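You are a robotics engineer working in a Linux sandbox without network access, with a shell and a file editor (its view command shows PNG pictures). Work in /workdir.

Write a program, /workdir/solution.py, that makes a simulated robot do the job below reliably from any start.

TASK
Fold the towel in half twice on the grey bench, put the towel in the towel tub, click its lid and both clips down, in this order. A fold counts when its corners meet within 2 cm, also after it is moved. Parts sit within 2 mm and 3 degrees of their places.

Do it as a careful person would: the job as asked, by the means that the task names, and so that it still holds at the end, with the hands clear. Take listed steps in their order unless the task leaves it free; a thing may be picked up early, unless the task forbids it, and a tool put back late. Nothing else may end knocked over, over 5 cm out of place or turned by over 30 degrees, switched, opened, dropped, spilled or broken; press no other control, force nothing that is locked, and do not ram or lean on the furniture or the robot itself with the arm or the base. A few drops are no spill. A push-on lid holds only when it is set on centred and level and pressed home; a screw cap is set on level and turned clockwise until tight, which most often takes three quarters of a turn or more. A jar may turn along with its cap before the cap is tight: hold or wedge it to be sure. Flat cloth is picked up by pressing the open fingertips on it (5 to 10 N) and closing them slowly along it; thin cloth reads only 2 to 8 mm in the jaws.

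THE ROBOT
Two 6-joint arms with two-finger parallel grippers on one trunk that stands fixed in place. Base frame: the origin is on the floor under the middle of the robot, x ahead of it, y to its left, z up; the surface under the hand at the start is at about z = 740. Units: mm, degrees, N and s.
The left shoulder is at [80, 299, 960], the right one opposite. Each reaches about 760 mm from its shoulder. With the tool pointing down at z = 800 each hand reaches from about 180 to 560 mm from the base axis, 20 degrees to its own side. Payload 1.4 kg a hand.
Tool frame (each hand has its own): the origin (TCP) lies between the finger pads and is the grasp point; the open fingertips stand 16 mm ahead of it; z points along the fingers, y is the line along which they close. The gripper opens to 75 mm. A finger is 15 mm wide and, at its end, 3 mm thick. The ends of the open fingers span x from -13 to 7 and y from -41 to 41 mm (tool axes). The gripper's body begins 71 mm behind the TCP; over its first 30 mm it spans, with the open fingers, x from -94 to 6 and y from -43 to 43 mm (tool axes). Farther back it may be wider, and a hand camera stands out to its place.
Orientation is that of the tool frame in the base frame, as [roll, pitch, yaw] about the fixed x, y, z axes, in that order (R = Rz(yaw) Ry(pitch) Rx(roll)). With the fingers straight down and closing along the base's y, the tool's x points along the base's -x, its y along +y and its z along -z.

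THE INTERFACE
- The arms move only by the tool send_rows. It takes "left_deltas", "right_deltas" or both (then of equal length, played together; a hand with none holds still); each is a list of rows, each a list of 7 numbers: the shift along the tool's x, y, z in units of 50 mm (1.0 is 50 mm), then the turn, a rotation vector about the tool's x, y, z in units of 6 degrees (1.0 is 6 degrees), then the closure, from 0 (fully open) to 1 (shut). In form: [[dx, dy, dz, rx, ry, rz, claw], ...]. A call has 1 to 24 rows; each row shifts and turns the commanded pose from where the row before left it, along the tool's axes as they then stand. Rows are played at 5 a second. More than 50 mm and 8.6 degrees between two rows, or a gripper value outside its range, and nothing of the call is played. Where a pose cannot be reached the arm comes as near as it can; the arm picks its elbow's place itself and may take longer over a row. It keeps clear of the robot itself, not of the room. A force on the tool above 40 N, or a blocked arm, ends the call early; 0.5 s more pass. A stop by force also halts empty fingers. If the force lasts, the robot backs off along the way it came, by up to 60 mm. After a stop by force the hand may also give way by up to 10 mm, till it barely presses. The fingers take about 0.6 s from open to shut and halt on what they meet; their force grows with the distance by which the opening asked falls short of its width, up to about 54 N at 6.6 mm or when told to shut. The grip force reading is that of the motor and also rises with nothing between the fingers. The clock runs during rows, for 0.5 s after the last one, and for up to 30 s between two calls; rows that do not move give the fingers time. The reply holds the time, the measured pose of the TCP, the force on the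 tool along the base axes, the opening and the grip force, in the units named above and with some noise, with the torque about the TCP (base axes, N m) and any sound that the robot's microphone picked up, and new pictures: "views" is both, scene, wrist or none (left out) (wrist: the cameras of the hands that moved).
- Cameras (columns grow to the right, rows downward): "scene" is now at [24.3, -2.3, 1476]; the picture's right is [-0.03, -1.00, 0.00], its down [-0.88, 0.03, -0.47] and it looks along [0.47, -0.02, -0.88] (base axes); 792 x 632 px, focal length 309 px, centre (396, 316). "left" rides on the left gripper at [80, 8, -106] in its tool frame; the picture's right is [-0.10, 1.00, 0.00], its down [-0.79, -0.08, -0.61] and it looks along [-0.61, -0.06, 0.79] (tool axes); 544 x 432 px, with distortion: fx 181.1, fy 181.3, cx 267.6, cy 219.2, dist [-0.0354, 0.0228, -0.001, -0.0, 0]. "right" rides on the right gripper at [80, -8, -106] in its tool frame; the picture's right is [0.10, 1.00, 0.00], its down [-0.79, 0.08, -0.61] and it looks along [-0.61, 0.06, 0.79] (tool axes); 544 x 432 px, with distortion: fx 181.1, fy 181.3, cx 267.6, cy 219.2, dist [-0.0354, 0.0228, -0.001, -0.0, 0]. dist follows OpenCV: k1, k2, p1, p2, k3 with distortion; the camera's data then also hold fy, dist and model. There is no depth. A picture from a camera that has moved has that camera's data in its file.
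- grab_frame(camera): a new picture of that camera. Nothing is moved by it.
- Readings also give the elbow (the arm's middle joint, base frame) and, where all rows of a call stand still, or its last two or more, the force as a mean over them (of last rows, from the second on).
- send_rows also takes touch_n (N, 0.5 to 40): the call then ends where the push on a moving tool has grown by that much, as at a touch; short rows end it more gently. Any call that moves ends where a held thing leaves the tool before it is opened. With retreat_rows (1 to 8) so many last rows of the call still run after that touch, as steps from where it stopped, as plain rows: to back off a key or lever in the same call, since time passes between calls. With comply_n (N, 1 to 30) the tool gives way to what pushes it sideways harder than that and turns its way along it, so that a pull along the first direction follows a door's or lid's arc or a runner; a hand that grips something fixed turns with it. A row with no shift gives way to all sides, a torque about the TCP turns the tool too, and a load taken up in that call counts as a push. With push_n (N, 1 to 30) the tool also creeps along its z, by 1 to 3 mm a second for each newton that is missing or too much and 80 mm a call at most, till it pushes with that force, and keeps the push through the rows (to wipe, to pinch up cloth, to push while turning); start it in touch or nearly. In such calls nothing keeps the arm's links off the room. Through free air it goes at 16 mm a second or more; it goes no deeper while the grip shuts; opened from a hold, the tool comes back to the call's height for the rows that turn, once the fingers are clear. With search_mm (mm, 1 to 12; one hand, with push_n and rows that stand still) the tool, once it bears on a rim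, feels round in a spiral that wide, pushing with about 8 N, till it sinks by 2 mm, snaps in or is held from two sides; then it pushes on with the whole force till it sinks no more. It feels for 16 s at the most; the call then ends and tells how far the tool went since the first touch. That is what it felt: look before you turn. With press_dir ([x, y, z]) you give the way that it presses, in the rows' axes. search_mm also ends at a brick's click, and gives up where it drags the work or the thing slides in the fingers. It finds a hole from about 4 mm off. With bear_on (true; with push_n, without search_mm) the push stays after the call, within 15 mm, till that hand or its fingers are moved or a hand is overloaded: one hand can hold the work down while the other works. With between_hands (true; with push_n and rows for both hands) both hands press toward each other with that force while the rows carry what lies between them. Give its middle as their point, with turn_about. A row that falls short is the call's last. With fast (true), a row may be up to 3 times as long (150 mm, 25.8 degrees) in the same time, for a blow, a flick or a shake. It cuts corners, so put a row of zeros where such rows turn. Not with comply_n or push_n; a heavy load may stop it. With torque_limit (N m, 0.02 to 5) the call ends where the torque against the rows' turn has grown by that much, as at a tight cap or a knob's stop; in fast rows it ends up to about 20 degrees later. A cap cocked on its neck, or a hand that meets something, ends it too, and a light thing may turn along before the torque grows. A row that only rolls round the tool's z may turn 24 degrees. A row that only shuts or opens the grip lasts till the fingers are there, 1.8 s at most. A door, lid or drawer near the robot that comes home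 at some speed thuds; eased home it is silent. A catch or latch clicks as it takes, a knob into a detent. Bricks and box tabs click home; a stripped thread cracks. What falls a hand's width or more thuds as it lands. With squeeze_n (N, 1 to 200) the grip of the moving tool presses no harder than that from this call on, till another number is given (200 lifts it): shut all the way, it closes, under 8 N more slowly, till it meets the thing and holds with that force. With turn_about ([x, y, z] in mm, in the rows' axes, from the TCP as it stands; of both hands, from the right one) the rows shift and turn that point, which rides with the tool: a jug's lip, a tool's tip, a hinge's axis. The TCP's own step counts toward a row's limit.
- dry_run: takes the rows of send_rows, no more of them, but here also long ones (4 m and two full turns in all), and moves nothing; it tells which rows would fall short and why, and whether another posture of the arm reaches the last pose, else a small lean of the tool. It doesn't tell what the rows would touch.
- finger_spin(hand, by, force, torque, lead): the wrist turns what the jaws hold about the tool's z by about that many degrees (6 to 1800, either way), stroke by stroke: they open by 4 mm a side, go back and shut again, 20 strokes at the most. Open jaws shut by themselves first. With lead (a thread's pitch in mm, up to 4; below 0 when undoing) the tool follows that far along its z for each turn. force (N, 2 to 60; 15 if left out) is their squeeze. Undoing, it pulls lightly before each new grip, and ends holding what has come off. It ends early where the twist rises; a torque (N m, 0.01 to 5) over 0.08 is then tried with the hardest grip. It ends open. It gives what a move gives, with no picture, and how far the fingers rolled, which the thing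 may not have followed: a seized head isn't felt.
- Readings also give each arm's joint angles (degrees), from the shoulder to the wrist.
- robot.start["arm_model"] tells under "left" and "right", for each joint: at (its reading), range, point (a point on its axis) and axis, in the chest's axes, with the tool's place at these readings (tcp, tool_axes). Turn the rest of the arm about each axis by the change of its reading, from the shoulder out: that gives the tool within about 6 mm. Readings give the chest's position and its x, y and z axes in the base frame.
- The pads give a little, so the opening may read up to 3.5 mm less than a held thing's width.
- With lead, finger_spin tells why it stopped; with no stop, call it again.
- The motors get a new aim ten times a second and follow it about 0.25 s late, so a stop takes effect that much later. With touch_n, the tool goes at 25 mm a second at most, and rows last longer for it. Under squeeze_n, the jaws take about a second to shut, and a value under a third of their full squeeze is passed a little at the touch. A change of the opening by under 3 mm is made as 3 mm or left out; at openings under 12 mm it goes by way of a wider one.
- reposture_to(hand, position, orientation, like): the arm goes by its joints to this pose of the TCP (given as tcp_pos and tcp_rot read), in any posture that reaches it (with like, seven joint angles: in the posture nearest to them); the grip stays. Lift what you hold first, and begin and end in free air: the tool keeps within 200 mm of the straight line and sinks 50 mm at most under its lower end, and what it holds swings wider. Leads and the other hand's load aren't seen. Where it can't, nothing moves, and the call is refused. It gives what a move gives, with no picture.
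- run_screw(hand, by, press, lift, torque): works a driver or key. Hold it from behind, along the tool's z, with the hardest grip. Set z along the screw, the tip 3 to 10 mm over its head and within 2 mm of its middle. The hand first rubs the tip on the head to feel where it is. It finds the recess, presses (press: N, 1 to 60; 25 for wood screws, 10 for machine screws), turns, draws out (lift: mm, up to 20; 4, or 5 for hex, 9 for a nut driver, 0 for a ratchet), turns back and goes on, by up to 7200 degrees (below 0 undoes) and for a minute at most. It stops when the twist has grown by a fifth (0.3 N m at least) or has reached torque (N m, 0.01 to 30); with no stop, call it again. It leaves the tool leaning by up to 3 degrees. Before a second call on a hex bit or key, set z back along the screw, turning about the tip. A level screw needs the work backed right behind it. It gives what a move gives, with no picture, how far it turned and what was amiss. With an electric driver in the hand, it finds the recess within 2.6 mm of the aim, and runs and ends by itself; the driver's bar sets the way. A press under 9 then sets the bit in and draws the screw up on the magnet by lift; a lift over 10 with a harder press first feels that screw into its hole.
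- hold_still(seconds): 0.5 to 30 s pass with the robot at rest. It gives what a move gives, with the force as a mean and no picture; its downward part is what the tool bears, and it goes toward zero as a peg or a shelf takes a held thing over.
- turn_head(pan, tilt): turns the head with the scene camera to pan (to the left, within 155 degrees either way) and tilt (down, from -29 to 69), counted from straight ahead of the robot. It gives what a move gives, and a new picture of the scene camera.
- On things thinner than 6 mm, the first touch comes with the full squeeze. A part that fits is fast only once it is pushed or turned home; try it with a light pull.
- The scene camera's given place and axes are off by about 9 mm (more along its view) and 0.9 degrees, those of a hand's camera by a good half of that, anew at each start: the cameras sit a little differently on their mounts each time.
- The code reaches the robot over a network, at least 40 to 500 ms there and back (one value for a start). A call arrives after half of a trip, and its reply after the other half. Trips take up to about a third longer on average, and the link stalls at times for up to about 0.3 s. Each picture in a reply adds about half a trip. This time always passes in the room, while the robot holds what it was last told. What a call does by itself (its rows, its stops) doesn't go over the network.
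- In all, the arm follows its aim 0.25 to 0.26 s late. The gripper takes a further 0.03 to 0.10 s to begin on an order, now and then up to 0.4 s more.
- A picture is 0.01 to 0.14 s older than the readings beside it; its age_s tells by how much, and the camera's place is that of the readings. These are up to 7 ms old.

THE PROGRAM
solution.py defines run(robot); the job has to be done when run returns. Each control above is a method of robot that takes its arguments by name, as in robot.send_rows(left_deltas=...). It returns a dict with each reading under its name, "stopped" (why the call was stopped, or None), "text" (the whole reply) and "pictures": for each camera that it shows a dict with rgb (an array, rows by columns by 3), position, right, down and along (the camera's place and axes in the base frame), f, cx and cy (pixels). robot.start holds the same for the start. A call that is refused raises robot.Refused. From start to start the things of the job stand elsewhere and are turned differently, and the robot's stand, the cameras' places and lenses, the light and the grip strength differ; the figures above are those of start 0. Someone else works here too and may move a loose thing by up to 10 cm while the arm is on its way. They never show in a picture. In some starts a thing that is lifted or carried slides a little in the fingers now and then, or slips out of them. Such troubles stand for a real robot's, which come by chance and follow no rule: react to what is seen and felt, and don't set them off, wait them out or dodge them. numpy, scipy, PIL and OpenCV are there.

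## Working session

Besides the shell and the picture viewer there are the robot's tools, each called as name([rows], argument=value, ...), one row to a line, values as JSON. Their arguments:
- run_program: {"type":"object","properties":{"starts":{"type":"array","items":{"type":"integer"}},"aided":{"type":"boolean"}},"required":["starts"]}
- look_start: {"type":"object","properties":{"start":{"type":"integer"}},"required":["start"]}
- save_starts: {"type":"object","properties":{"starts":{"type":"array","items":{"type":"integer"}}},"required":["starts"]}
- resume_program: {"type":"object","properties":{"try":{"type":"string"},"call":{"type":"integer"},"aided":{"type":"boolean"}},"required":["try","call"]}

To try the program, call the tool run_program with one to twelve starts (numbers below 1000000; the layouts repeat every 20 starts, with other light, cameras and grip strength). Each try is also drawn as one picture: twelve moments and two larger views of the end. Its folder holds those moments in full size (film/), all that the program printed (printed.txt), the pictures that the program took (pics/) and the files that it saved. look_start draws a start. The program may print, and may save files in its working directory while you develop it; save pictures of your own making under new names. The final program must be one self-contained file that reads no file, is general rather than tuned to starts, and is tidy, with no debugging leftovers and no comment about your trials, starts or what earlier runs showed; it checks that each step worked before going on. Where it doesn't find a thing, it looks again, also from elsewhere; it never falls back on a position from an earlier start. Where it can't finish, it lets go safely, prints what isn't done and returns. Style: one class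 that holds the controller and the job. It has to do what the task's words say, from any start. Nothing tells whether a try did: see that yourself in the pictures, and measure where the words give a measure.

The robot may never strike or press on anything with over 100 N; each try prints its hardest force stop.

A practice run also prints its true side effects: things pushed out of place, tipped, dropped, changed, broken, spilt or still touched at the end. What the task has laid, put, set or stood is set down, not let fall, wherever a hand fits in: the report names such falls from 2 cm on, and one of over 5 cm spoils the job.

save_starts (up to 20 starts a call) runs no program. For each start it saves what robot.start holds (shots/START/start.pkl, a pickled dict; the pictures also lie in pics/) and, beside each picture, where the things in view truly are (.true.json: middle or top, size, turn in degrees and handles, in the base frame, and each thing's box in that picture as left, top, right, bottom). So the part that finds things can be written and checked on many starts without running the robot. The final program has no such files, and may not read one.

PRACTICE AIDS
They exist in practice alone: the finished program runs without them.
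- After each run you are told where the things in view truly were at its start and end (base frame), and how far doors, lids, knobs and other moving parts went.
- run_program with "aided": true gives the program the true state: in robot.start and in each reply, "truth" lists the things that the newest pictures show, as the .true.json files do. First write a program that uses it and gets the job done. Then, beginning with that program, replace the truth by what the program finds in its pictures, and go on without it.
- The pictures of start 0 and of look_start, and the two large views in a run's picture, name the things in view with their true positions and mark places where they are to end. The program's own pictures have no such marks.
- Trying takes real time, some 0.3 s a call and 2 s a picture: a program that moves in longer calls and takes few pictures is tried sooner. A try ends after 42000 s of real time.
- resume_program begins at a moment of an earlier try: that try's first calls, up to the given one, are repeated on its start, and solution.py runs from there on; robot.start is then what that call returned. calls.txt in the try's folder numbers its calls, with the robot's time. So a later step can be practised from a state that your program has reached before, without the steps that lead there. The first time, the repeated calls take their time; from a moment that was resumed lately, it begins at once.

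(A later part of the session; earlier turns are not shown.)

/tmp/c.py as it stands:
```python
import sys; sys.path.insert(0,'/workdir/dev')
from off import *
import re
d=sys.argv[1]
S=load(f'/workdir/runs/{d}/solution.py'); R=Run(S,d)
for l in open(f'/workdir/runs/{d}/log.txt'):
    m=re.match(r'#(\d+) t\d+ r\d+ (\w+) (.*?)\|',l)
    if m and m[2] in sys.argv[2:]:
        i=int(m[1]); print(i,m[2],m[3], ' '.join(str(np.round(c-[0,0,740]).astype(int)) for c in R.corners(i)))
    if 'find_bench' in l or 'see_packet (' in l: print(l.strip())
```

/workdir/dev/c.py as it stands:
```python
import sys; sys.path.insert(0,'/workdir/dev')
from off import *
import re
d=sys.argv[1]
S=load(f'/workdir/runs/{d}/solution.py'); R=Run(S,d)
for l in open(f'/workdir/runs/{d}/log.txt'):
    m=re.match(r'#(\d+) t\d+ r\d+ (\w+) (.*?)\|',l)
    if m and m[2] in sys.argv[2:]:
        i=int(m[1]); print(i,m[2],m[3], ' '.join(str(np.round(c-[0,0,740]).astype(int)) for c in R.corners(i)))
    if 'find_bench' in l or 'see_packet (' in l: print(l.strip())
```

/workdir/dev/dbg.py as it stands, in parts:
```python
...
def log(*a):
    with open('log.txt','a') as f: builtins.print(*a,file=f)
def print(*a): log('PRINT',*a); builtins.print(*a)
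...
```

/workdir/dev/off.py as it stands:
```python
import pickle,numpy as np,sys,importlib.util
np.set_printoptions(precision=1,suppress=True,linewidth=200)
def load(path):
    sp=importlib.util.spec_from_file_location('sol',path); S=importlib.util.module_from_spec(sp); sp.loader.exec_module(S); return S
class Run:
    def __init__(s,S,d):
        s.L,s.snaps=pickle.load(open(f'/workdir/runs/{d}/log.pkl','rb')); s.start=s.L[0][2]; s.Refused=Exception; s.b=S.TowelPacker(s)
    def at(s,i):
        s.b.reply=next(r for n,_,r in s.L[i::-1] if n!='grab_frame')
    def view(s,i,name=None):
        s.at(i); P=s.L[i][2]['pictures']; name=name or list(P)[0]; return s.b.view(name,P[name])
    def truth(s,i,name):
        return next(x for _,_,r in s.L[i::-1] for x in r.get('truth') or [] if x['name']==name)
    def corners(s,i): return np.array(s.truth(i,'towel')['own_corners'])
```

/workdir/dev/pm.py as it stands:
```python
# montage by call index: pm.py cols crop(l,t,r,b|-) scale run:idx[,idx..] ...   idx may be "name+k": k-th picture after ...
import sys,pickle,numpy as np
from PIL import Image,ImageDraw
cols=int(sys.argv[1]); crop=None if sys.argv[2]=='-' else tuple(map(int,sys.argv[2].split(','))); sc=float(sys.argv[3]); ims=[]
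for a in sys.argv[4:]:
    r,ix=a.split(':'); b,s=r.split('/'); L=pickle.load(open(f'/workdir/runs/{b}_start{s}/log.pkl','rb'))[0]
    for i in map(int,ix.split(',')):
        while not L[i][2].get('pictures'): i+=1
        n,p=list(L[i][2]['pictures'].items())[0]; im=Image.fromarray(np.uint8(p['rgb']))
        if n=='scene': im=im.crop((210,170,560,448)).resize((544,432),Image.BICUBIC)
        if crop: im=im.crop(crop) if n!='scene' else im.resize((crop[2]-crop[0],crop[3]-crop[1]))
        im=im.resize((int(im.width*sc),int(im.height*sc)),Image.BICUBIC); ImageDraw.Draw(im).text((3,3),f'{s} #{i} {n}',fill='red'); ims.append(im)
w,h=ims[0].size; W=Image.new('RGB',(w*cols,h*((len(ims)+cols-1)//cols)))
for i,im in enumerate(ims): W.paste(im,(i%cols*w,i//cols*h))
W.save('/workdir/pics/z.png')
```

```bash
cd /workdir && sed -n '1,/#35 /p' runs/020_start49/log.txt | grep -v 'refine' | cut -c1-250; echo; sed -n '1,/#22 /p' runs/020_start52/log.txt | grep -v 'refine' | cut -c1-200
```

```text
#1 t5 r12 park  l(259 559 241) e1 o74.9 r(257 -559 245) e6 o74.9 | d 280 295 353 351 x457 c0(327 -210 743) c3(339 143 741) top 764 tub(657 331 769 -100 0) lid(384 354 750 -88 0) clips 100 100
#3 t13 r36 hover  l(492 93 53) e2 o39.4 r(478 -179 51) e1 o40.0 | 
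    see_side (left 290)
    see_side (right 281)
    find_bench_end ((482 -243 740) 1.2)
#6 t18 r52 drag_towel  l(461 183 109) e2 o39.4 r(368 -50 68) e3 o74.9 | 
#7 t24 r82 drag_towel  r(294 -50 30.0) e2 o74.9 | d 296 295 357 351 x464 c0(255 -212 743) c3(272 145 741) top 748
#8 t26 r88 drag_towel  r(482 -168 74) e3 o74.9 | 
#9 t30 r97 hover  l(430 108 54) e4 o39.4 r(422 -168 53) e3 o40.3 | 
    see_side (left 289)
    see_side (right 297)
#12 t34 r115 press  l(424 104 1.1) e1 o39.4 r(417 -167 3.2) e3 o40.3 | d 296 294 357 351 x463 c0(255 -212 743) c3(272 145 741) top 748
    see_side (left 289)
    see_pinch (left (142 147 5.3) 39)
    see_side (right 297)
    see_pinch (right (153 145 4.1) 40)
#15 t38 r153 press  r(415 -169 3.2) e3 o40.3 | 
    see_side (right 297)
    see_pinch (right (150 148 3.7) 40)
#17 t43 r239 pinch  l(422 104 0.67) e0 o2.2 r(413 -168 3.2) e2 o2.2 | d 263 240 357 356 x438 c0(268 -213 743) c3(291 144 741) top 761
    see_side (left 236)
    see_pinch (left (108 128 14.1) 2.2)
    see_side (right 264)
    see_pinch (right (135 130 4.4) 2.2)
#20 t47 r320 release  l(422 106 48) e3 o55.0 | d 259 268 358 354 x444 c0(269 -213 743) c3(287 145 741) top 760
#21 t49 r353 hover  l(413 108 48) e3 o40.3 | 
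    see_side (left 266)
#23 t54 r417 drag_towel  l(529 27.3 77) e7 o74.9 | d 259 268 358 354 x444 c0(269 -213 744) c3(287 145 741) top 760
#24 t58 r466 drag_towel  l(573 22.5 25.1) e6 o74.9 | d 254 292 356 350 x457 c0(267 -201 744) c3(323 151 741) top 756
#25 t60 r485 drag_towel  l(422 100 73) e2 o74.9 | 
#26 t64 r526 hover  l(442 99 54) e3 o40.6 | d 254 292 356 350 x457 c0(267 -201 744) c3(323 151 741) top 757
    see_side (left 290)
#28 t68 r566 press  l(463 89 0.91) e3 o40.3 | 
    see_side (left 288)
    see_pinch (left (145 143 1.3) 40)
   >> 30 ['stopped in row 12 (left hand): the held thing left the tool']
#31 t74 r677 pinch  l(461 89 0.48) e4 o1.9 | d 257 260 356 353 x446 c0(266 -193 744) c3(340 156 741) top 762
    see_side (left 256)
    see_pinch (left (130 126 14.2) 1.9)
#33 t80 r750 first_fold  l(288 57 150) e5 o1.9 r(300 -202 168) e14 o2.2 | d 28 14 353 345 x356 c0(285 -253 774) c3(295 100 751) top 920
#34 t84 r799 first_fold  l(459 60 10.1) e3 o1.9 r(476 -201 33) e26 o2.2 | d 14 9 358 355 x362 c0(339 -262 742) c3(322 96 741) top 784
#35 t87 r817 first_fold  l(490 61 56) e5 o29.8 r(506 -200 81) e22 o30.1 | d 13 11 357 355 x362 c0(338 -262 742) c3(321 95 741) top 756

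#1 t5 r14 park  l(260 558 242) e3 o75.1 r(259 -561 241) e2 o75.1 | d 279 295 352 351 x456 c0(204 -270 743) c3(228 82 741) top 764 tub(602 313 769 -81 0) lid(350 229 750 -92 0) clips 100 100
#3 t12 r38 hover  l(363 26.7 52) e2 o39.1 r(340 -242 51) e2 o39.1 | 
    see_side (left 292)
    see_side (right 280)
    find_bench_end ((336 -308 740) -1.0)
#6 t18 r53 drag_towel  l(333 116 111) e1 o39.1 r(463 -194 73) e2 o74.8 | 
#7 t22 r73 drag_towel  r(494 -197 28.2) e3 o74.8 | d 297 295 354 357 x464 c0(230 -288 743) c3(236 66 741) top 746
#8 t24 r77 drag_towel  r(341 -250 69) e2 o74.8 | 
#9 t28 r88 hover  l(375 23.6 54) e3 o39.1 r(360 -252 52) e2 o39.8 | 
    see_side (left 295)
    see_side (right 298)
#12 t32 r106 press  l(382 18.8 3.1) e3 o39.1 r(371 -258 0.87) e2 o39.8 | 
    see_side (left 293)
    see_pinch (left (149 143 4.5) 39)
    see_side (right 297)
    see_pinch (right (149 147 3.3) 40)
#15 t35 r141 press  l(386 19.4 2.7) e2 o39.1 | 
    see_side (left 293)
    see_pinch (left (145 148 4.2) 39)
#17 t42 r227 pinch  l(385 19.3 2.9) e3 o2.0 r(373 -258 0.99) e3 o2.0 | d 254 262 358 358 x445 c0(252 -294 744) c3(251 64 741) top 759
    see_side (left 260)
    see_pinch (left (130 131 4.3) 2.0)
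    see_side (right 255)
    see_pinch (right (132 123 9.5) 2.0)
#20 t47 r316 first_fold  l(300 11.0 153) e2 o2.0 r(296 -266 154) e2 o2.0 | d 48 10 353 323 x356 c0(304 -304 759) c3(291 49 754) top 904
#21 t52 r383 first_fold  l(471 8.8 8.0) e3 o2.0 r(468 -268 9.7) e2 o2.0 | d 45 4 356 321 x358 c0(353 -310 742) c3(333 46 742) top 766
#22 t54 r410 first_fold  l(502 7.9 55) e5 o29.9 r(498 -269 59) e1 o29.9 | d 46 4 356 321 x357 c0(347 -308 742) c3(336 48 742) top 757
```

```bash
cd /workdir/dev && python3 c.py 020_start52 press pinch first_fold | head -8; python3 pm.py 3 - 1 020/52:16,18,19,23,24,36; python3 - <<'E'
import pickle,glob,numpy as np
for f in sorted(glob.glob('/workdir/runs/0[12]*_start*/log.pkl')):
    L=pickle.load(open(f,'rb'))
    if isinstance(L,tuple): L=L[0]
    for i,(n,k,r) in enumerate(L):
        if n=='send_rows' and ('out of reach' in r['text'] or r['stopped']) and len([x for x in k if 'deltas' in x])==1:
            o='right' if 'left_deltas' in k else 'left'
            j=min(i+1,len(L)-1)
            print(f.split('/')[-2],i,[l[:60]+'..'+l[-50:] for l in r['text'].split('\n') if 'reach' in l or 'stopped' in l],np.round(np.subtract(r[o+'_tcp_pos'],L[i-1][2].get(o+'_tcp_pos',r[o+'_tcp_pos'])),1),np.round(np.subtract(r[o+'_wrist_force'],L[i-1][2].get(o+'_wrist_force',[0,0,0])),1))
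E
```

```text
find_bench_end ((336 -308 740) -1.0)
12 press  l(382 18.8 3.1) e3 o39.1 r(371 -258 0.87) e2 o39.8  [ 230 -288    3] [ 527 -291    1] [531  66   1] [236  66   1]
15 press  l(386 19.4 2.7) e2 o39.1  [ 230 -288    3] [ 527 -291    1] [531  66   1] [236  66   1]
17 pinch  l(385 19.3 2.9) e3 o2.0 r(373 -258 0.99) e3 o2.0  [ 252 -294    4] [ 506 -291    1] [513  67   1] [251  64   1]
20 first_fold  l(300 11.0 153) e2 o2.0 r(296 -266 154) e2 o2.0  [ 304 -304   19] [ 338 -269   21] [301  52  13] [291  49  14]
21 first_fold  l(471 8.8 8.0) e3 o2.0 r(468 -268 9.7) e2 o2.0  [ 353 -310    2] [ 376 -271    1] [337  48   1] [333  46   2]
22 first_fold  l(502 7.9 55) e5 o29.9 r(498 -269 59) e1 o29.9  [ 347 -308    2] [ 375 -271    1] [340  49   1] [336  48   2]
28 press  r(412 27.3 -0.48) e3 o49.6  [ 347 -308    2] [ 375 -271    1] [340  49   1] [336  48   2]
010_start0 37 ['stopped in row 5 (left hand): the held thing left the tool; ..e tool; the commanded pose is now the measured one'] [ 0.1 -0.2  0. ] [ 0.9 -0.5  0.7]
010_start19 24 ['stopped in row 7 (left hand): the held thing left the tool; ..e tool; the commanded pose is now the measured one'] [ 0.3 -0.2  0. ] [ 0.1 -0.6  0.3]
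010_start6 39 ['stopped in row 5 (left hand): the held thing left the tool; ..e tool; the commanded pose is now the measured one'] [0. 0. 0.] [ 0.1 -1.2 -0.7]
011_start12 9 ['stopped in row 5 (left hand): the held thing left the tool; ..e tool; the commanded pose is now the measured one'] [0.1 0.2 0.1] [ 1.1 -1.3  0.2]
011_start15 41 ['stopped in row 2 (left hand): the held thing left the tool; ..e tool; the commanded pose is now the measured one'] [-0.1 -0.2  0.3] [ 1.4 -0.4  0.4]
011_start15 52 ['stopped in row 1 (left hand): the held thing left the tool; ..e tool; the commanded pose is now the measured one'] [0. 0. 0.] [-1.   0.6 -0.7]
011_start7 39 ['stopped in row 3 (left hand): the held thing left the tool; ..e tool; the commanded pose is now the measured one'] [0.1 0.  0. ] [ 0.8 -0.6  0.6]
011_start7 49 ['stopped in row 3 (left hand): the held thing left the tool; ..e tool; the commanded pose is now the measured one'] [0. 0. 0.] [0.7 0.7 0.2]
012_start1 38 ['stopped in row 4 (right hand): the held thing left the tool;..e tool; the commanded pose is now the measured one'] [-0.1 -0.1 -0.2] [-1.   0.2  0.2]
012_start1 39 ['stopped in row 5 (right hand): the held thing left the tool;..e tool; the commanded pose is now the measured one'] [0. 0. 0.] [-0.1 -0.1 -0.8]
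012_start12 39 ['stopped in row 4 (right hand): the held thing left the tool;..e tool; the commanded pose is now the measured one'] [ 0.1 -0.2  0. ] [-0.3  1.2 -1.1]
012_start21 41 ['stopped in row 5 (right hand): the held thing left the tool;..e tool; the commanded pose is now the measured one'] [0. 0. 0.] [ 1.  -0.3  0.8]
012_start24 33 ['stopped in row 5 (right hand): the held thing left the tool;..e tool; the commanded pose is now the measured one'] [ 0.  -0.1 -0.1] [ 0.1 -1.2  0.8]
013_start0 67 ['stopped in row 7 (left hand): the held thing left the tool; ..e tool; the commanded pose is now the measured one'] [0. 0. 0.] [-1.1  1.7 -1. ]
013_start1 62 ['stopped in row 6 (right hand): the held thing left the tool;..e tool; the commanded pose is now the measured one'] [ 0.  -0.3 -0.1] [-1.2  0.1 -1.6]
015_start1 55 ['stopped in row 6 (right hand): the held thing left the tool;..e tool; the commanded pose is now the measured one'] [ 0.  -0.1  0. ] [-0.3 -0.5 -1.1]
015_start10 99 ['stopped in row 9 (right hand): the held thing left the tool;..e tool; the commanded pose is now the measured one'] [0. 0. 0.] [-0.2  0.8  0.2]
015_start3 25 ["left hand out of reach, approached as far as the arm can: ro..the robot's body; short by 4.0 mm and 0.0 degrees)"] [-0.1  0.  -0.1] [ 0.2 -0.6 -0.1]
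015_start3 26 ["left hand out of reach, approached as far as the arm can: ro..he robot's body; short by 13.0 mm and 2.0 degrees)"] [0.  0.1 0. ] [ 0.5 -0.1 -0.1]
015_start3 27 ["left hand out of reach, approached as far as the arm can: ro..the robot's body; short by 5.0 mm and 2.0 degrees)"] [-0.1  0.   0. ] [-0.2  1.   1. ]
016_start10 6 ['right hand out of reach, approached as far as the arm can: r..t the other arm; short by 10.0 mm and 8.0 degrees)'] [0. 0. 0.] [-2.   0.7 -0.4]
016_start10 7 ['right hand out of reach, approached as far as the arm can: r..t the other arm; short by 11.0 mm and 9.0 degrees)'] [0.  0.  0.1] [ 1.  -0.3  0.3]
016_start10 8 ['right hand out of reach, approached as far as the arm can: r..t the other arm; short by 12.0 mm and 8.0 degrees)'] [ 0.1 -0.1  0. ] [-0.3  0.   0.6]
016_start10 9 ['right hand out of reach, approached as far as the arm can: r..t the other arm; short by 12.0 mm and 8.0 degrees)'] [0. 0. 0.] [ 0.2  0.4 -1.1]
016_start10 10 ['right hand out of reach, approached as far as the arm can: r..t the other arm; short by 12.0 mm and 8.0 degrees)'] [0.  0.  0.1] [-0.2 -0.6  0.1]
016_start10 11 ['right hand out of reach, approached as far as the arm can: r..t the other arm; short by 11.0 mm and 8.0 degrees)'] [0. 0. 0.] [ 0.8 -0.4  1.1]
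016_start10 12 ['right hand out of reach, approached as far as the arm can: r..t the other arm; short by 11.0 mm and 8.0 degrees)'] [0. 0. 0.] [ 0.4  0.8 -1.3]
016_start10 13 ['right hand out of reach, approached as far as the arm can: r..t the other arm; short by 11.0 mm and 8.0 degrees)'] [0. 0. 0.] [-0.4 -0.6  0. ]
016_start10 14 ['right hand out of reach, approached as far as the arm can: r..t the other arm; short by 12.0 mm and 8.0 degrees)'] [0. 0. 0.] [-0.2  0.9  0.4]
016_start10 15 ['right hand out of reach, approached as far as the arm can: r..t the other arm; short by 14.0 mm and 8.0 degrees)'] [0.1 0.  0. ] [-0.1 -1.1 -0.3]
016_start10 16 ['right hand out of reach, approached as far as the arm can: r..t the other arm; short by 14.0 mm and 8.0 degrees)'] [ 0.  -0.1  0. ] [0.4 1.2 0.6]
016_start10 17 ['right hand out of reach, approached as far as the arm can: r..t the other arm; short by 11.0 mm and 0.0 degrees)'] [0.  0.  0.1] [-0.7 -0.2  0.3]
016_start10 18 ['right hand out of reach, approached as far as the arm can: r..t the other arm; short by 22.0 mm and 0.0 degrees)'] [0. 0. 0.] [ 1.3 -0.9 -0.7]
016_start10 19 ['right hand out of reach, approached as far as the arm can: r..t the other arm; short by 35.0 mm and 0.0 degrees)'] [0. 0. 0.] [-0.8  1.7 -0.4]
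016_start10 20 ['right hand out of reach, approached as far as the arm can: r..t the other arm; short by 45.0 mm and 0.0 degrees)'] [0. 0. 0.] [-0.6  0.2  1.1]
016_start10 21 ['right hand out of reach, approached as far as the arm can: r..t the other arm; short by 49.0 mm and 0.0 degrees)'] [0. 0. 0.] [ 0.7 -0.8  0. ]
016_start10 22 ['right hand out of reach, approached as far as the arm can: r..t the other arm; short by 50.0 mm and 0.0 degrees)'] [0. 0. 0.] [ 0.3 -1.   0.3]
016_start10 23 ['right hand out of reach, approached as far as the arm can: r..t the other arm; short by 49.0 mm and 0.0 degrees)'] [0. 0. 0.] [ 0.5  1.3 -1. ]
016_start10 24 ['right hand out of reach, approached as far as the arm can: r..t the other arm; short by 49.0 mm and 0.0 degrees)'] [0.1 0.  0. ] [-1.6 -1.7 -0.5]
016_start10 25 ['right hand out of reach, approached as far as the arm can: r..t the other arm; short by 50.0 mm and 0.0 degrees)'] [0.  0.  0.1] [-0.2  1.1  0.6]
016_start10 26 ['right hand out of reach, approached as far as the arm can: r..t the other arm; short by 50.0 mm and 0.0 degrees)'] [0. 0. 0.] [ 1.4  0.2 -0.3]
016_start10 27 ['right hand out of reach, approached as far as the arm can: r..t the other arm; short by 50.0 mm and 0.0 degrees)'] [0. 0. 0.] [0.6 0.  0.6]
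016_start10 28 ['right hand out of reach, approached as far as the arm can: r..t the other arm; short by 49.0 mm and 0.0 degrees)'] [0. 0. 0.] [-0.3  0.2  0.6]
016_start10 29 ['right hand out of reach, approached as far as the arm can: r..t the other arm; short by 49.0 mm and 0.0 degrees)'] [ 0.  -0.1  0. ] [-0.4 -1.  -0.4]
016_start10 30 ['right hand out of reach, approached as far as the arm can: r..t the other arm; short by 50.0 mm and 0.0 degrees)'] [0. 0. 0.] [-0.2  1.3 -1.3]
016_start10 31 ['right hand out of reach, approached as far as the arm can: r..t the other arm; short by 49.0 mm and 0.0 degrees)'] [0. 0. 0.] [-0.4 -1.2  0.9]
016_start10 32 ['right hand out of reach, approached as far as the arm can: r..t the other arm; short by 50.0 mm and 0.0 degrees)'] [0. 0. 0.] [ 0.6  0.3 -0.3]
016_start10 33 ['right hand out of reach, approached as far as the arm can: r..t the other arm; short by 49.0 mm and 0.0 degrees)'] [0. 0. 0.] [ 0.4 -0.2  0.7]
016_start10 34 ['right hand out of reach, approached as far as the arm can: r..t the other arm; short by 51.0 mm and 1.0 degrees)'] [0.  0.  0.1] [-0.7 -1.2 -0.9]
016_start10 35 ['right hand out of reach, approached as far as the arm can: r..t the other arm; short by 48.0 mm and 1.0 degrees)'] [0. 0. 0.] [0.1 1.1 1.2]
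016_start10 36 ['right hand out of reach, approached as far as the arm can: r..t the other arm; short by 50.0 mm and 1.0 degrees)'] [0.1 0.  0. ] [ 0.   0.9 -1.1]
016_start10 37 ['right hand out of reach, approached as far as the arm can: r..t the other arm; short by 50.0 mm and 1.0 degrees)'] [0. 0. 0.] [0.  0.1 0.9]
016_start10 38 ['right hand out of reach, approached as far as the arm can: r..t the other arm; short by 50.0 mm and 0.0 degrees)'] [0. 0. 0.] [ 0.3 -0.8  0.2]
016_start10 39 ['right hand out of reach, approached as far as the arm can: r..t the other arm; short by 49.0 mm and 0.0 degrees)'] [0. 0. 0.] [0.9 0.4 0.1]
016_start10 40 ['right hand out of reach, approached as far as the arm can: r..t the other arm; short by 50.0 mm and 0.0 degrees)'] [0. 0. 0.] [-1.2 -0.8 -1.7]
016_start10 41 ['right hand out of reach, approached as far as the arm can: r..t the other arm; short by 49.0 mm and 0.0 degrees)'] [0. 0. 0.] [-0.7  0.2  0.7]
016_start10 42 ['right hand out of reach, approached as far as the arm can: r..t the other arm; short by 49.0 mm and 0.0 degrees)'] [0. 0. 0.] [ 0.6  0.5 -0.1]
016_start16 83 ['right hand out of reach, approached as far as the arm can: r..et the other arm; short by 3.0 mm and 2.0 degrees)'] [0. 0. 0.] [-1.1  1.5  0.5]
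016_start16 84 ['right hand out of reach, approached as far as the arm can: r..t the other arm; short by 11.0 mm and 8.0 degrees)'] [-0.2  0.3  0.1] [ 0.4 -0.8 -0.3]
016_start16 85 ['right hand out of reach, approached as far as the arm can: r..t the other arm; short by 12.0 mm and 8.0 degrees)'] [-0.1  0.1  0. ] [1.  0.5 0.1]
016_start16 86 ['right hand out of reach, approached as far as the arm can: r..t the other arm; short by 12.0 mm and 9.0 degrees)'] [0.1 0.3 0.2] [-1.8 -0.8 -0.2]
016_start16 87 ['right hand out of reach, approached as far as the arm can: r..t the other arm; short by 12.0 mm and 9.0 degrees)'] [0. 0. 0.] [1.2 0.5 0. ]
016_start16 88 ['right hand out of reach, approached as far as the arm can: r..t the other arm; short by 12.0 mm and 8.0 degrees)'] [0. 0. 0.] [-0.6  0.1 -0.2]
016_start16 89 ['right hand out of reach, approached as far as the arm can: r..t the other arm; short by 12.0 mm and 9.0 degrees)'] [0. 0. 0.] [-0.9 -0.2  0.4]
016_start16 90 ['right hand out of reach, approached as far as the arm can: r..t the other arm; short by 12.0 mm and 9.0 degrees)'] [0. 0. 0.] [0.7 0.2 0.3]
016_start16 91 ['right hand out of reach, approached as far as the arm can: r..t the other arm; short by 12.0 mm and 9.0 degrees)'] [ 0.1  0.  -0.1] [0.3 0.2 0.5]
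016_start16 92 ['right hand out of reach, approached as far as the arm can: r..t the other arm; short by 12.0 mm and 9.0 degrees)'] [0. 0. 0.] [ 0.1 -0.5 -1.3]
016_start16 93 ['right hand out of reach, approached as far as the arm can: r..t the other arm; short by 13.0 mm and 9.0 degrees)'] [0. 0. 0.] [-0.4  0.   0.8]
016_start16 94 ['right hand out of reach, approached as far as the arm can: r..t the other arm; short by 15.0 mm and 9.0 degrees)'] [0. 0. 0.] [ 0.4 -0.2 -0.5]
016_start16 95 ['right hand out of reach, approached as far as the arm can: r..t the other arm; short by 15.0 mm and 9.0 degrees)'] [0. 0. 0.] [-0.8  0.8 -0.2]
016_start16 96 ['right hand out of reach, approached as far as the arm can: r..t the other arm; short by 11.0 mm and 0.0 degrees)'] [0. 0. 0.] [ 0.9 -0.6  0.8]
016_start16 97 ['right hand out of reach, approached as far as the arm can: r..t the other arm; short by 23.0 mm and 0.0 degrees)'] [0. 0. 0.] [-0.3  0.8 -0.7]
016_start16 98 ['right hand out of reach, approached as far as the arm can: r..t the other arm; short by 33.0 mm and 0.0 degrees)'] [0. 0. 0.] [ 0.2 -0.9  0.8]
016_start16 99 ['right hand out of reach, approached as far as the arm can: r..t the other arm; short by 44.0 mm and 0.0 degrees)'] [0. 0. 0.] [-0.8  1.3 -0.3]
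016_start16 100 ['right hand out of reach, approached as far as the arm can: r..t the other arm; short by 49.0 mm and 0.0 degrees)'] [0. 0. 0.] [-0.2 -0.9 -0.9]
016_start16 101 ['right hand out of reach, approached as far as the arm can: r..t the other arm; short by 50.0 mm and 0.0 degrees)'] [0. 0. 0.] [ 0.6 -0.3  1.1]
016_start16 102 ['right hand out of reach, approached as far as the arm can: r..t the other arm; short by 49.0 mm and 0.0 degrees)'] [0. 0. 0.] [ 0.2  0.4 -0.4]
016_start16 103 ['right hand out of reach, approached as far as the arm can: r..t the other arm; short by 50.0 mm and 0.0 degrees)'] [0. 0. 0.] [ 0.8 -0.2 -0.5]
016_start16 104 ['right hand out of reach, approached as far as the arm can: r..t the other arm; short by 49.0 mm and 0.0 degrees)'] [0.1 0.  0. ] [-1.7  0.2 -0.1]
016_start16 105 ['right hand out of reach, approached as far as the arm can: r..t the other arm; short by 50.0 mm and 0.0 degrees)'] [0. 0. 0.] [0.9 0.  0.8]
016_start16 106 ['right hand out of reach, approached as far as the arm can: r..t the other arm; short by 49.0 mm and 0.0 degrees)'] [0. 0. 0.] [ 0.5 -0.4 -0.6]
016_start16 107 ['right hand out of reach, approached as far as the arm can: r..t the other arm; short by 49.0 mm and 0.0 degrees)'] [0. 0. 0.] [-0.7  0.3  0.6]
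016_start16 108 ['right hand out of reach, approached as far as the arm can: r..t the other arm; short by 49.0 mm and 0.0 degrees)'] [0. 0. 0.] [-0.1 -1.2 -0.7]
016_start16 109 ['right hand out of reach, approached as far as the arm can: r..t the other arm; short by 49.0 mm and 0.0 degrees)'] [ 0.   0.  -0.1] [ 0.8  1.1 -0.9]
016_start16 110 ['right hand out of reach, approached as far as the arm can: r..t the other arm; short by 50.0 mm and 0.0 degrees)'] [0. 0. 0.] [-0.4 -0.8  1. ]
016_start16 111 ['right hand out of reach, approached as far as the arm can: r..t the other arm; short by 49.0 mm and 0.0 degrees)'] [0. 0. 0.] [-0.5  0.3  1.1]
016_start16 112 ['right hand out of reach, approached as far as the arm can: r..t the other arm; short by 49.0 mm and 0.0 degrees)'] [ 0.  -0.1  0. ] [ 0.7 -0.2 -0.8]
016_start16 113 ['right hand out of reach, approached as far as the arm can: r..t the other arm; short by 50.0 mm and 0.0 degrees)'] [0. 0. 0.] [0.7 0.6 0.5]
< truncated lines 97-103 >
...as the arm can: r..t the other arm; short by 48.0 mm and 0.0 degrees)'] [0.1 0.  0. ] [ 0.9 -0.1 -0.8]
016_start16 121 ['right hand out of reach, approached as far as the arm can: r..t the other arm; short by 49.0 mm and 0.0 degrees)'] [0. 0. 0.] [-0.5  0.9 -0.1]
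016_start16 122 ['right hand out of reach, approached as far as the arm can: r..t the other arm; short by 50.0 mm and 0.0 degrees)'] [0. 0. 0.] [-0.4 -0.1  0.2]
016_start19 6 ['right hand out of reach, approached as far as the arm can: r..et the other arm; short by 6.0 mm and 4.0 degrees)'] [0. 0. 0.] [ 1.4 -0.3 -0.3]
016_start19 7 ['right hand out of reach, approached as far as the arm can: r..t the other arm; short by 13.0 mm and 9.0 degrees)'] [0. 0. 0.] [-0.1 -1.2  0.9]
016_start19 8 ['right hand out of reach, approached as far as the arm can: r..t the other arm; short by 12.0 mm and 9.0 degrees)'] [-0.1  0.  -0.1] [-0.6  1.  -0.9]
016_start19 9 ['right hand out of reach, approached as far as the arm can: r..t the other arm; short by 13.0 mm and 9.0 degrees)'] [0. 0. 0.] [-0.2 -1.   0.4]
016_start19 10 ['right hand out of reach, approached as far as the arm can: r..t the other arm; short by 12.0 mm and 9.0 degrees)'] [0.  0.1 0. ] [-0.8  0.6  0. ]
016_start19 11 ['right hand out of reach, approached as far as the arm can: r..t the other arm; short by 12.0 mm and 9.0 degrees)'] [0. 0. 0.] [ 0.9 -0.6 -0.6]
016_start19 12 ['right hand out of reach, approached as far as the arm can: r..t the other arm; short by 13.0 mm and 9.0 degrees)'] [0. 0. 0.] [0.  1.8 1.3]
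016_start19 13 ['right hand out of reach, approached as far as the arm can: r..t the other arm; short by 12.0 mm and 9.0 degrees)'] [0. 0. 0.] [-0.5 -1.2 -1.2]
016_start19 14 ['right hand out of reach, approached as far as the arm can: r..t the other arm; short by 12.0 mm and 9.0 degrees)'] [0. 0. 0.] [ 0.  -0.3  1.6]
016_start19 15 ['right hand out of reach, approached as far as the arm can: r..t the other arm; short by 13.0 mm and 9.0 degrees)'] [0. 0. 0.] [ 0.1  0.  -1.1]
016_start19 16 ['right hand out of reach, approached as far as the arm can: r..t the other arm; short by 15.0 mm and 9.0 degrees)'] [0. 0. 0.] [-0.2  0.5 -0.1]
016_start19 17 ['right hand out of reach, approached as far as the arm can: r..t the other arm; short by 13.0 mm and 9.0 degrees)'] [0. 0. 0.] [ 1.1 -0.8 -1.6]
018_start22 26 ['stopped in row 13 (right hand): the held thing left the tool..e tool; the commanded pose is now the measured one'] [-0.1 -0.1 -0.1] [ 0.1 -0.7  1.2]
018_start22 71 ['stopped in row 5 (left hand): the held thing left the tool; ..e tool; the commanded pose is now the measured one'] [0. 0. 0.] [0.1 0.9 0. ]
018_start25 66 ['stopped in row 5 (left hand): the held thing left the tool; ..e tool; the commanded pose is now the measured one'] [0. 0. 0.] [-1.2  1.1 -0.7]
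018_start30 6 ['right hand out of reach, approached as far as the arm can: r..et the other arm; short by 8.0 mm and 6.0 degrees)'] [0. 0. 0.] [-0.4 -0.6  0.8]
018_start30 7 ['right hand out of reach, approached as far as the arm can: r..t the other arm; short by 13.0 mm and 9.0 degrees)'] [-0.1  0.  -0.1] [-0.4  0.7 -0.2]
018_start30 8 ['right hand out of reach, approached as far as the arm can: r..t the other arm; short by 13.0 mm and 9.0 degrees)'] [0. 0. 0.] [ 0.4 -0.5 -0.3]
018_start30 9 ['right hand out of reach, approached as far as the arm can: r..t the other arm; short by 13.0 mm and 8.0 degrees)'] [ 0.   0.  -0.1] [1.3 0.4 0.5]
018_start30 10 ['right hand out of reach, approached as far as the arm can: r..t the other arm; short by 12.0 mm and 8.0 degrees)'] [ 0.   0.1 -0.1] [-1.1  0.3  0.4]
018_start30 11 ['right hand out of reach, approached as far as the arm can: r..t the other arm; short by 12.0 mm and 8.0 degrees)'] [-0.1  0.   0. ] [ 0.4  0.3 -1.3]
018_start30 12 ['right hand out of reach, approached as far as the arm can: r..t the other arm; short by 13.0 mm and 9.0 degrees)'] [0. 0. 0.] [ 0.  -0.2  0.6]
018_start30 13 ['right hand out of reach, approached as far as the arm can: r..t the other arm; short by 12.0 mm and 9.0 degrees)'] [ 0.   0.  -0.1] [-1.  -0.5 -1. ]
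018_start30 14 ['right hand out of reach, approached as far as the arm can: r..t the other arm; short by 13.0 mm and 9.0 degrees)'] [0. 0. 0.] [1.  0.6 1.4]
018_start30 15 ['right hand out of reach, approached as far as the arm can: r..t the other arm; short by 13.0 mm and 9.0 degrees)'] [0.  0.1 0.1] [ 0.5  0.1 -0.6]
018_start30 16 ['right hand out of reach, approached as far as the arm can: r..t the other arm; short by 14.0 mm and 8.0 degrees)'] [-0.1  0.   0. ] [-0.7 -0.7 -0.6]
018_start30 17 ['right hand out of reach, approached as far as the arm can: r..t the other arm; short by 15.0 mm and 8.0 degrees)'] [0. 0. 0.] [1.2 0.  0.9]
018_start30 18 ['right hand out of reach, approached as far as the arm can: r..t the other arm; short by 14.0 mm and 8.0 degrees)'] [ 0.   0.  -0.1] [-1.1  0.7 -0.4]
018_start30 19 ['right hand out of reach, approached as far as the arm can: r..t the other arm; short by 12.0 mm and 0.0 degrees)'] [0. 0. 0.] [-1.2 -0.2 -0.3]
018_start30 20 ['right hand out of reach, approached as far as the arm can: r..t the other arm; short by 24.0 mm and 0.0 degrees)'] [ 0.   0.  -0.1] [ 1.  -0.8 -0.7]
018_start30 21 ['right hand out of reach, approached as far as the arm can: r..t the other arm; short by 36.0 mm and 0.0 degrees)'] [0.  0.1 0. ] [0.3 1.5 2.2]
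018_start30 22 ['right hand out of reach, approached as far as the arm can: r..t the other arm; short by 48.0 mm and 0.0 degrees)'] [0. 0. 0.] [-0.4 -1.1 -0.6]
018_start30 23 ['right hand out of reach, approached as far as the arm can: r..t the other arm; short by 50.0 mm and 0.0 degrees)'] [-0.1  0.  -0.1] [ 0.2  0.2 -0.3]
018_start30 24 ['right hand out of reach, approached as far as the arm can: r..t the other arm; short by 50.0 mm and 0.0 degrees)'] [0. 0. 0.] [-1.6  0.7 -0.1]
018_start30 25 ['right hand out of reach, approached as far as the arm can: r..t the other arm; short by 50.0 mm and 0.0 degrees)'] [0. 0. 0.] [ 0.7 -0.9  1.2]
018_start30 26 ['right hand out of reach, approached as far as the arm can: r..t the other arm; short by 48.0 mm and 0.0 degrees)'] [ 0.   0.  -0.1] [ 1.3  0.9 -1.9]
018_start30 27 ['right hand out of reach, approached as far as the arm can: r..t the other arm; short by 48.0 mm and 0.0 degrees)'] [0. 0. 0.] [-0.7 -1.   0.8]
018_start30 28 ['right hand out of reach, approached as far as the arm can: r..t the other arm; short by 51.0 mm and 0.0 degrees)'] [0.  0.1 0. ] [ 0.2  1.3 -0.2]
018_start30 29 ['right hand out of reach, approached as far as the arm can: r..t the other arm; short by 49.0 mm and 0.0 degrees)'] [0. 0. 0.] [ 0.5 -1.6 -0.5]
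018_start30 30 ['right hand out of reach, approached as far as the arm can: r..t the other arm; short by 50.0 mm and 0.0 degrees)'] [ 0.   0.  -0.1] [-1.2  0.1  0.7]
018_start30 31 ['right hand out of reach, approached as far as the arm can: r..t the other arm; short by 49.0 mm and 0.0 degrees)'] [-0.1  0.   0. ] [ 0.7  1.5 -1.4]
018_start30 32 ['right hand out of reach, approached as far as the arm can: r..t the other arm; short by 50.0 mm and 0.0 degrees)'] [0. 0. 0.] [-0.2 -0.3  1.2]
018_start30 33 ['right hand out of reach, approached as far as the arm can: r..t the other arm; short by 49.0 mm and 0.0 degrees)'] [ 0.2  0.1 -0.1] [ 0.4 -0.1 -0.7]
018_start30 34 ['right hand out of reach, approached as far as the arm can: r..t the other arm; short by 49.0 mm and 0.0 degrees)'] [0. 0. 0.] [-1.1 -0.7  0.1]
018_start30 35 ['right hand out of reach, approached as far as the arm can: r..t the other arm; short by 49.0 mm and 0.0 degrees)'] [0. 0. 0.] [0.4 0.6 0.6]
018_start30 36 ['right hand out of reach, approached as far as the arm can: r..t the other arm; short by 48.0 mm and 1.0 degrees)'] [ 0.   0.1 -0.1] [ 0.9 -1.1  0.3]
018_start30 37 ['right hand out of reach, approached as far as the arm can: r..t the other arm; short by 50.0 mm and 1.0 degrees)'] [0. 0. 0.] [-0.7  1.5  0.1]
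018_start30 38 ['right hand out of reach, approached as far as the arm can: r..t the other arm; short by 51.0 mm and 1.0 degrees)'] [0. 0. 0.] [ 0.4 -0.3 -0.5]
018_start30 39 ['right hand out of reach, approached as far as the arm can: r..t the other arm; short by 52.0 mm and 1.0 degrees)'] [0. 0. 0.] [-0.8 -0.9  0.7]
018_start30 40 ['right hand out of reach, approached as far as the arm can: r..t the other arm; short by 49.0 mm and 0.0 degrees)'] [ 0.   0.  -0.1] [-0.3  0.8  0.1]
018_start30 41 ['right hand out of reach, approached as far as the arm can: r..t the other arm; short by 49.0 mm and 0.0 degrees)'] [-0.1  0.   0. ] [ 0.5  0.5 -0.8]
018_start30 42 ['right hand out of reach, approached as far as the arm can: r..t the other arm; short by 48.0 mm and 0.0 degrees)'] [0. 0. 0.] [ 1.1 -0.7 -0.3]
018_start30 43 ['right hand out of reach, approached as far as the arm can: r..t the other arm; short by 50.0 mm and 0.0 degrees)'] [0. 0. 0.] [-0.6 -0.3  0.7]
018_start30 44 ['right hand out of reach, approached as far as the arm can: r..t the other arm; short by 49.0 mm and 0.0 degrees)'] [ 0.   0.  -0.1] [-0.5 -0.1 -0.8]
018_start39 6 ['right hand out of reach, approached as far as the arm can: r..et the other arm; short by 8.0 mm and 5.0 degrees)'] [0. 0. 0.] [-1.2  1.7  0.8]
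018_start39 7 ['right hand out of reach, approached as far as the arm can: r..t the other arm; short by 13.0 mm and 9.0 degrees)'] [ 0.  -0.1  0. ] [ 1.3 -0.4 -1.2]
018_start39 8 ['right hand out of reach, approached as far as the arm can: r..t the other arm; short by 13.0 mm and 9.0 degrees)'] [0. 0. 0.] [-1.7  0.3  0.9]
018_start39 9 ['right hand out of reach, approached as far as the arm can: r..t the other arm; short by 12.0 mm and 9.0 degrees)'] [0. 0. 0.] [0.5 0.9 0.1]
018_start39 10 ['right hand out of reach, approached as far as the arm can: r..t the other arm; short by 12.0 mm and 9.0 degrees)'] [0.1 0.  0. ] [-0.2 -0.4 -1.2]
018_start39 11 ['right hand out of reach, approached as far as the arm can: r..t the other arm; short by 13.0 mm and 9.0 degrees)'] [ 0.   0.  -0.1] [ 0.3 -0.5  1.3]
018_start39 12 ['right hand out of reach, approached as far as the arm can: r..t the other arm; short by 13.0 mm and 9.0 degrees)'] [0. 0. 0.] [ 0.3 -0.3 -0.4]
018_start39 13 ['right hand out of reach, approached as far as the arm can: r..t the other arm; short by 13.0 mm and 9.0 degrees)'] [0. 0. 0.] [ 0.   0.2 -0.2]
018_start39 14 ['right hand out of reach, approached as far as the arm can: r..t the other arm; short by 13.0 mm and 9.0 degrees)'] [0. 0. 0.] [-0.7  0.4  0. ]
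018_start39 15 ['right hand out of reach, approached as far as the arm can: r..t the other arm; short by 14.0 mm and 9.0 degrees)'] [0. 0. 0.] [ 0.6 -0.4  0.3]
018_start39 16 ['right hand out of reach, approached as far as the arm can: r..t the other arm; short by 16.0 mm and 9.0 degrees)'] [0. 0. 0.] [-0.1 -0.5 -0.6]
018_start39 17 ['right hand out of reach, approached as far as the arm can: r..t the other arm; short by 14.0 mm and 9.0 degrees)'] [0. 0. 0.] [ 0.   1.  -0.1]
018_start39 18 ['right hand out of reach, approached as far as the arm can: r..t the other arm; short by 15.0 mm and 9.0 degrees)'] [0. 0. 0.] [-1.  -0.3  0.3]
018_start39 19 ['right hand out of reach, approached as far as the arm can: r..t the other arm; short by 13.0 mm and 0.0 degrees)'] [0.1 0.  0. ] [ 0.5  0.3 -0.1]
019_start23 13 ["left hand out of reach, approached as far as the arm can: ro..the robot's body; short by 5.0 mm and 1.0 degrees)"] [0.1 0.  0.1] [-0.6 -1.   0.2]
019_start23 14 ["left hand out of reach, approached as far as the arm can: ro..he robot's body; short by 16.0 mm and 2.0 degrees)"] [0. 0. 0.] [ 0.9 -0.4  0.2]
019_start23 15 ["left hand out of reach, approached as far as the arm can: ro..he robot's body; short by 20.0 mm and 3.0 degrees)"] [0. 0. 0.] [-0.5 -0.4 -0.5]
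019_start23 16 ["left hand out of reach, approached as far as the arm can: ro..he robot's body; short by 27.0 mm and 5.0 degrees)"] [0. 0. 0.] [-0.4  0.9  0.1]
019_start23 17 ["left hand out of reach, approached as far as the arm can: ro..he robot's body; short by 33.0 mm and 5.0 degrees)"] [0.1 0.  0.1] [-0.1 -0.9  1.2]
019_start23 18 ["left hand out of reach, approached as far as the arm can: ro..he robot's body; short by 41.0 mm and 5.0 degrees)"] [0. 0. 0.] [ 0.2  1.3 -1.5]
019_start23 19 ["left hand out of reach, approached as far as the arm can: ro..he robot's body; short by 47.0 mm and 5.0 degrees)"] [ 0.  -0.1  0. ] [ 0.6 -0.3  0.8]
019_start23 20 ["left hand out of reach, approached as far as the arm can: ro..he robot's body; short by 36.0 mm and 2.0 degrees)"] [0. 0. 0.] [-0.2 -0.4 -0.5]
019_start23 21 ["left hand out of reach, approached as far as the arm can: ro..he robot's body; short by 25.0 mm and 0.0 degrees)"] [0. 0. 0.] [-0.2 -0.6  0.6]
019_start23 22 ["left hand out of reach, approached as far as the arm can: ro..he robot's body; short by 25.0 mm and 0.0 degrees)"] [0.  0.  0.1] [ 1.   1.1 -0.5]
019_start23 23 ["left hand out of reach, approached as far as the arm can: ro..he robot's body; short by 30.0 mm and 0.0 degrees)"] [0.1 0.  0. ] [-0.3 -0.3  0.4]
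019_start31 13 ["left hand out of reach, approached as far as the arm can: ro..the robot's body; short by 3.0 mm and 0.0 degrees)"] [0.1 0.  0.1] [0.  0.5 0.6]
019_start31 14 ["left hand out of reach, approached as far as the arm can: ro..he robot's body; short by 27.0 mm and 3.0 degrees)"] [0. 0. 0.] [-1.   0.   0.1]
019_start31 15 ["left hand out of reach, approached as far as the arm can: ro..he robot's body; short by 16.0 mm and 2.0 degrees)"] [0.  0.  0.1] [ 1.  -1.2  0.5]
019_start31 16 ["left hand out of reach, approached as far as the arm can: ro..the robot's body; short by 6.0 mm and 2.0 degrees)"] [0. 0. 0.] [ 0.4  0.5 -0.2]
019_start32 29 ['stopped in row 16 (right hand): the held thing left the tool..e tool; the commanded pose is now the measured one'] [ 0.  -0.2  0. ] [-0.7 -0.1 -0.1]
019_start39 73 ['stopped in row 5 (left hand): the held thing left the tool; ..e tool; the commanded pose is now the measured one'] [0. 0. 0.] [-1.   1.4 -1.6]
019_start39 81 ['stopped in row 4 (left hand): the held thing left the tool; ..e tool; the commanded pose is now the measured one'] [0. 0. 0.] [ 0.3  0.  -0.2]
020_start49 30 ['stopped in row 12 (left hand): the held thing left the tool;..e tool; the commanded pose is now the measured one'] [0. 0. 0.] [0.9 0.3 0.6]
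020_start49 39 ['right hand out of reach, approached as far as the arm can: r..t the shoulder); short by 15.0 mm and 6.0 degrees)'] [0. 0. 0.] [0.6 0.5 1.6]
020_start49 118 ['stopped in row 1 (right hand): the force on the tool passed .. stop); the commanded pose is now the measured one'] [0.1 0.  0.1] [0.9 1.2 0.2]
020_start57 58 ['stopped in row 13 (right hand): the held thing left the tool..e tool; the commanded pose is now the measured one'] [0. 0. 0.] [-0.8 -1.  -1. ]
```

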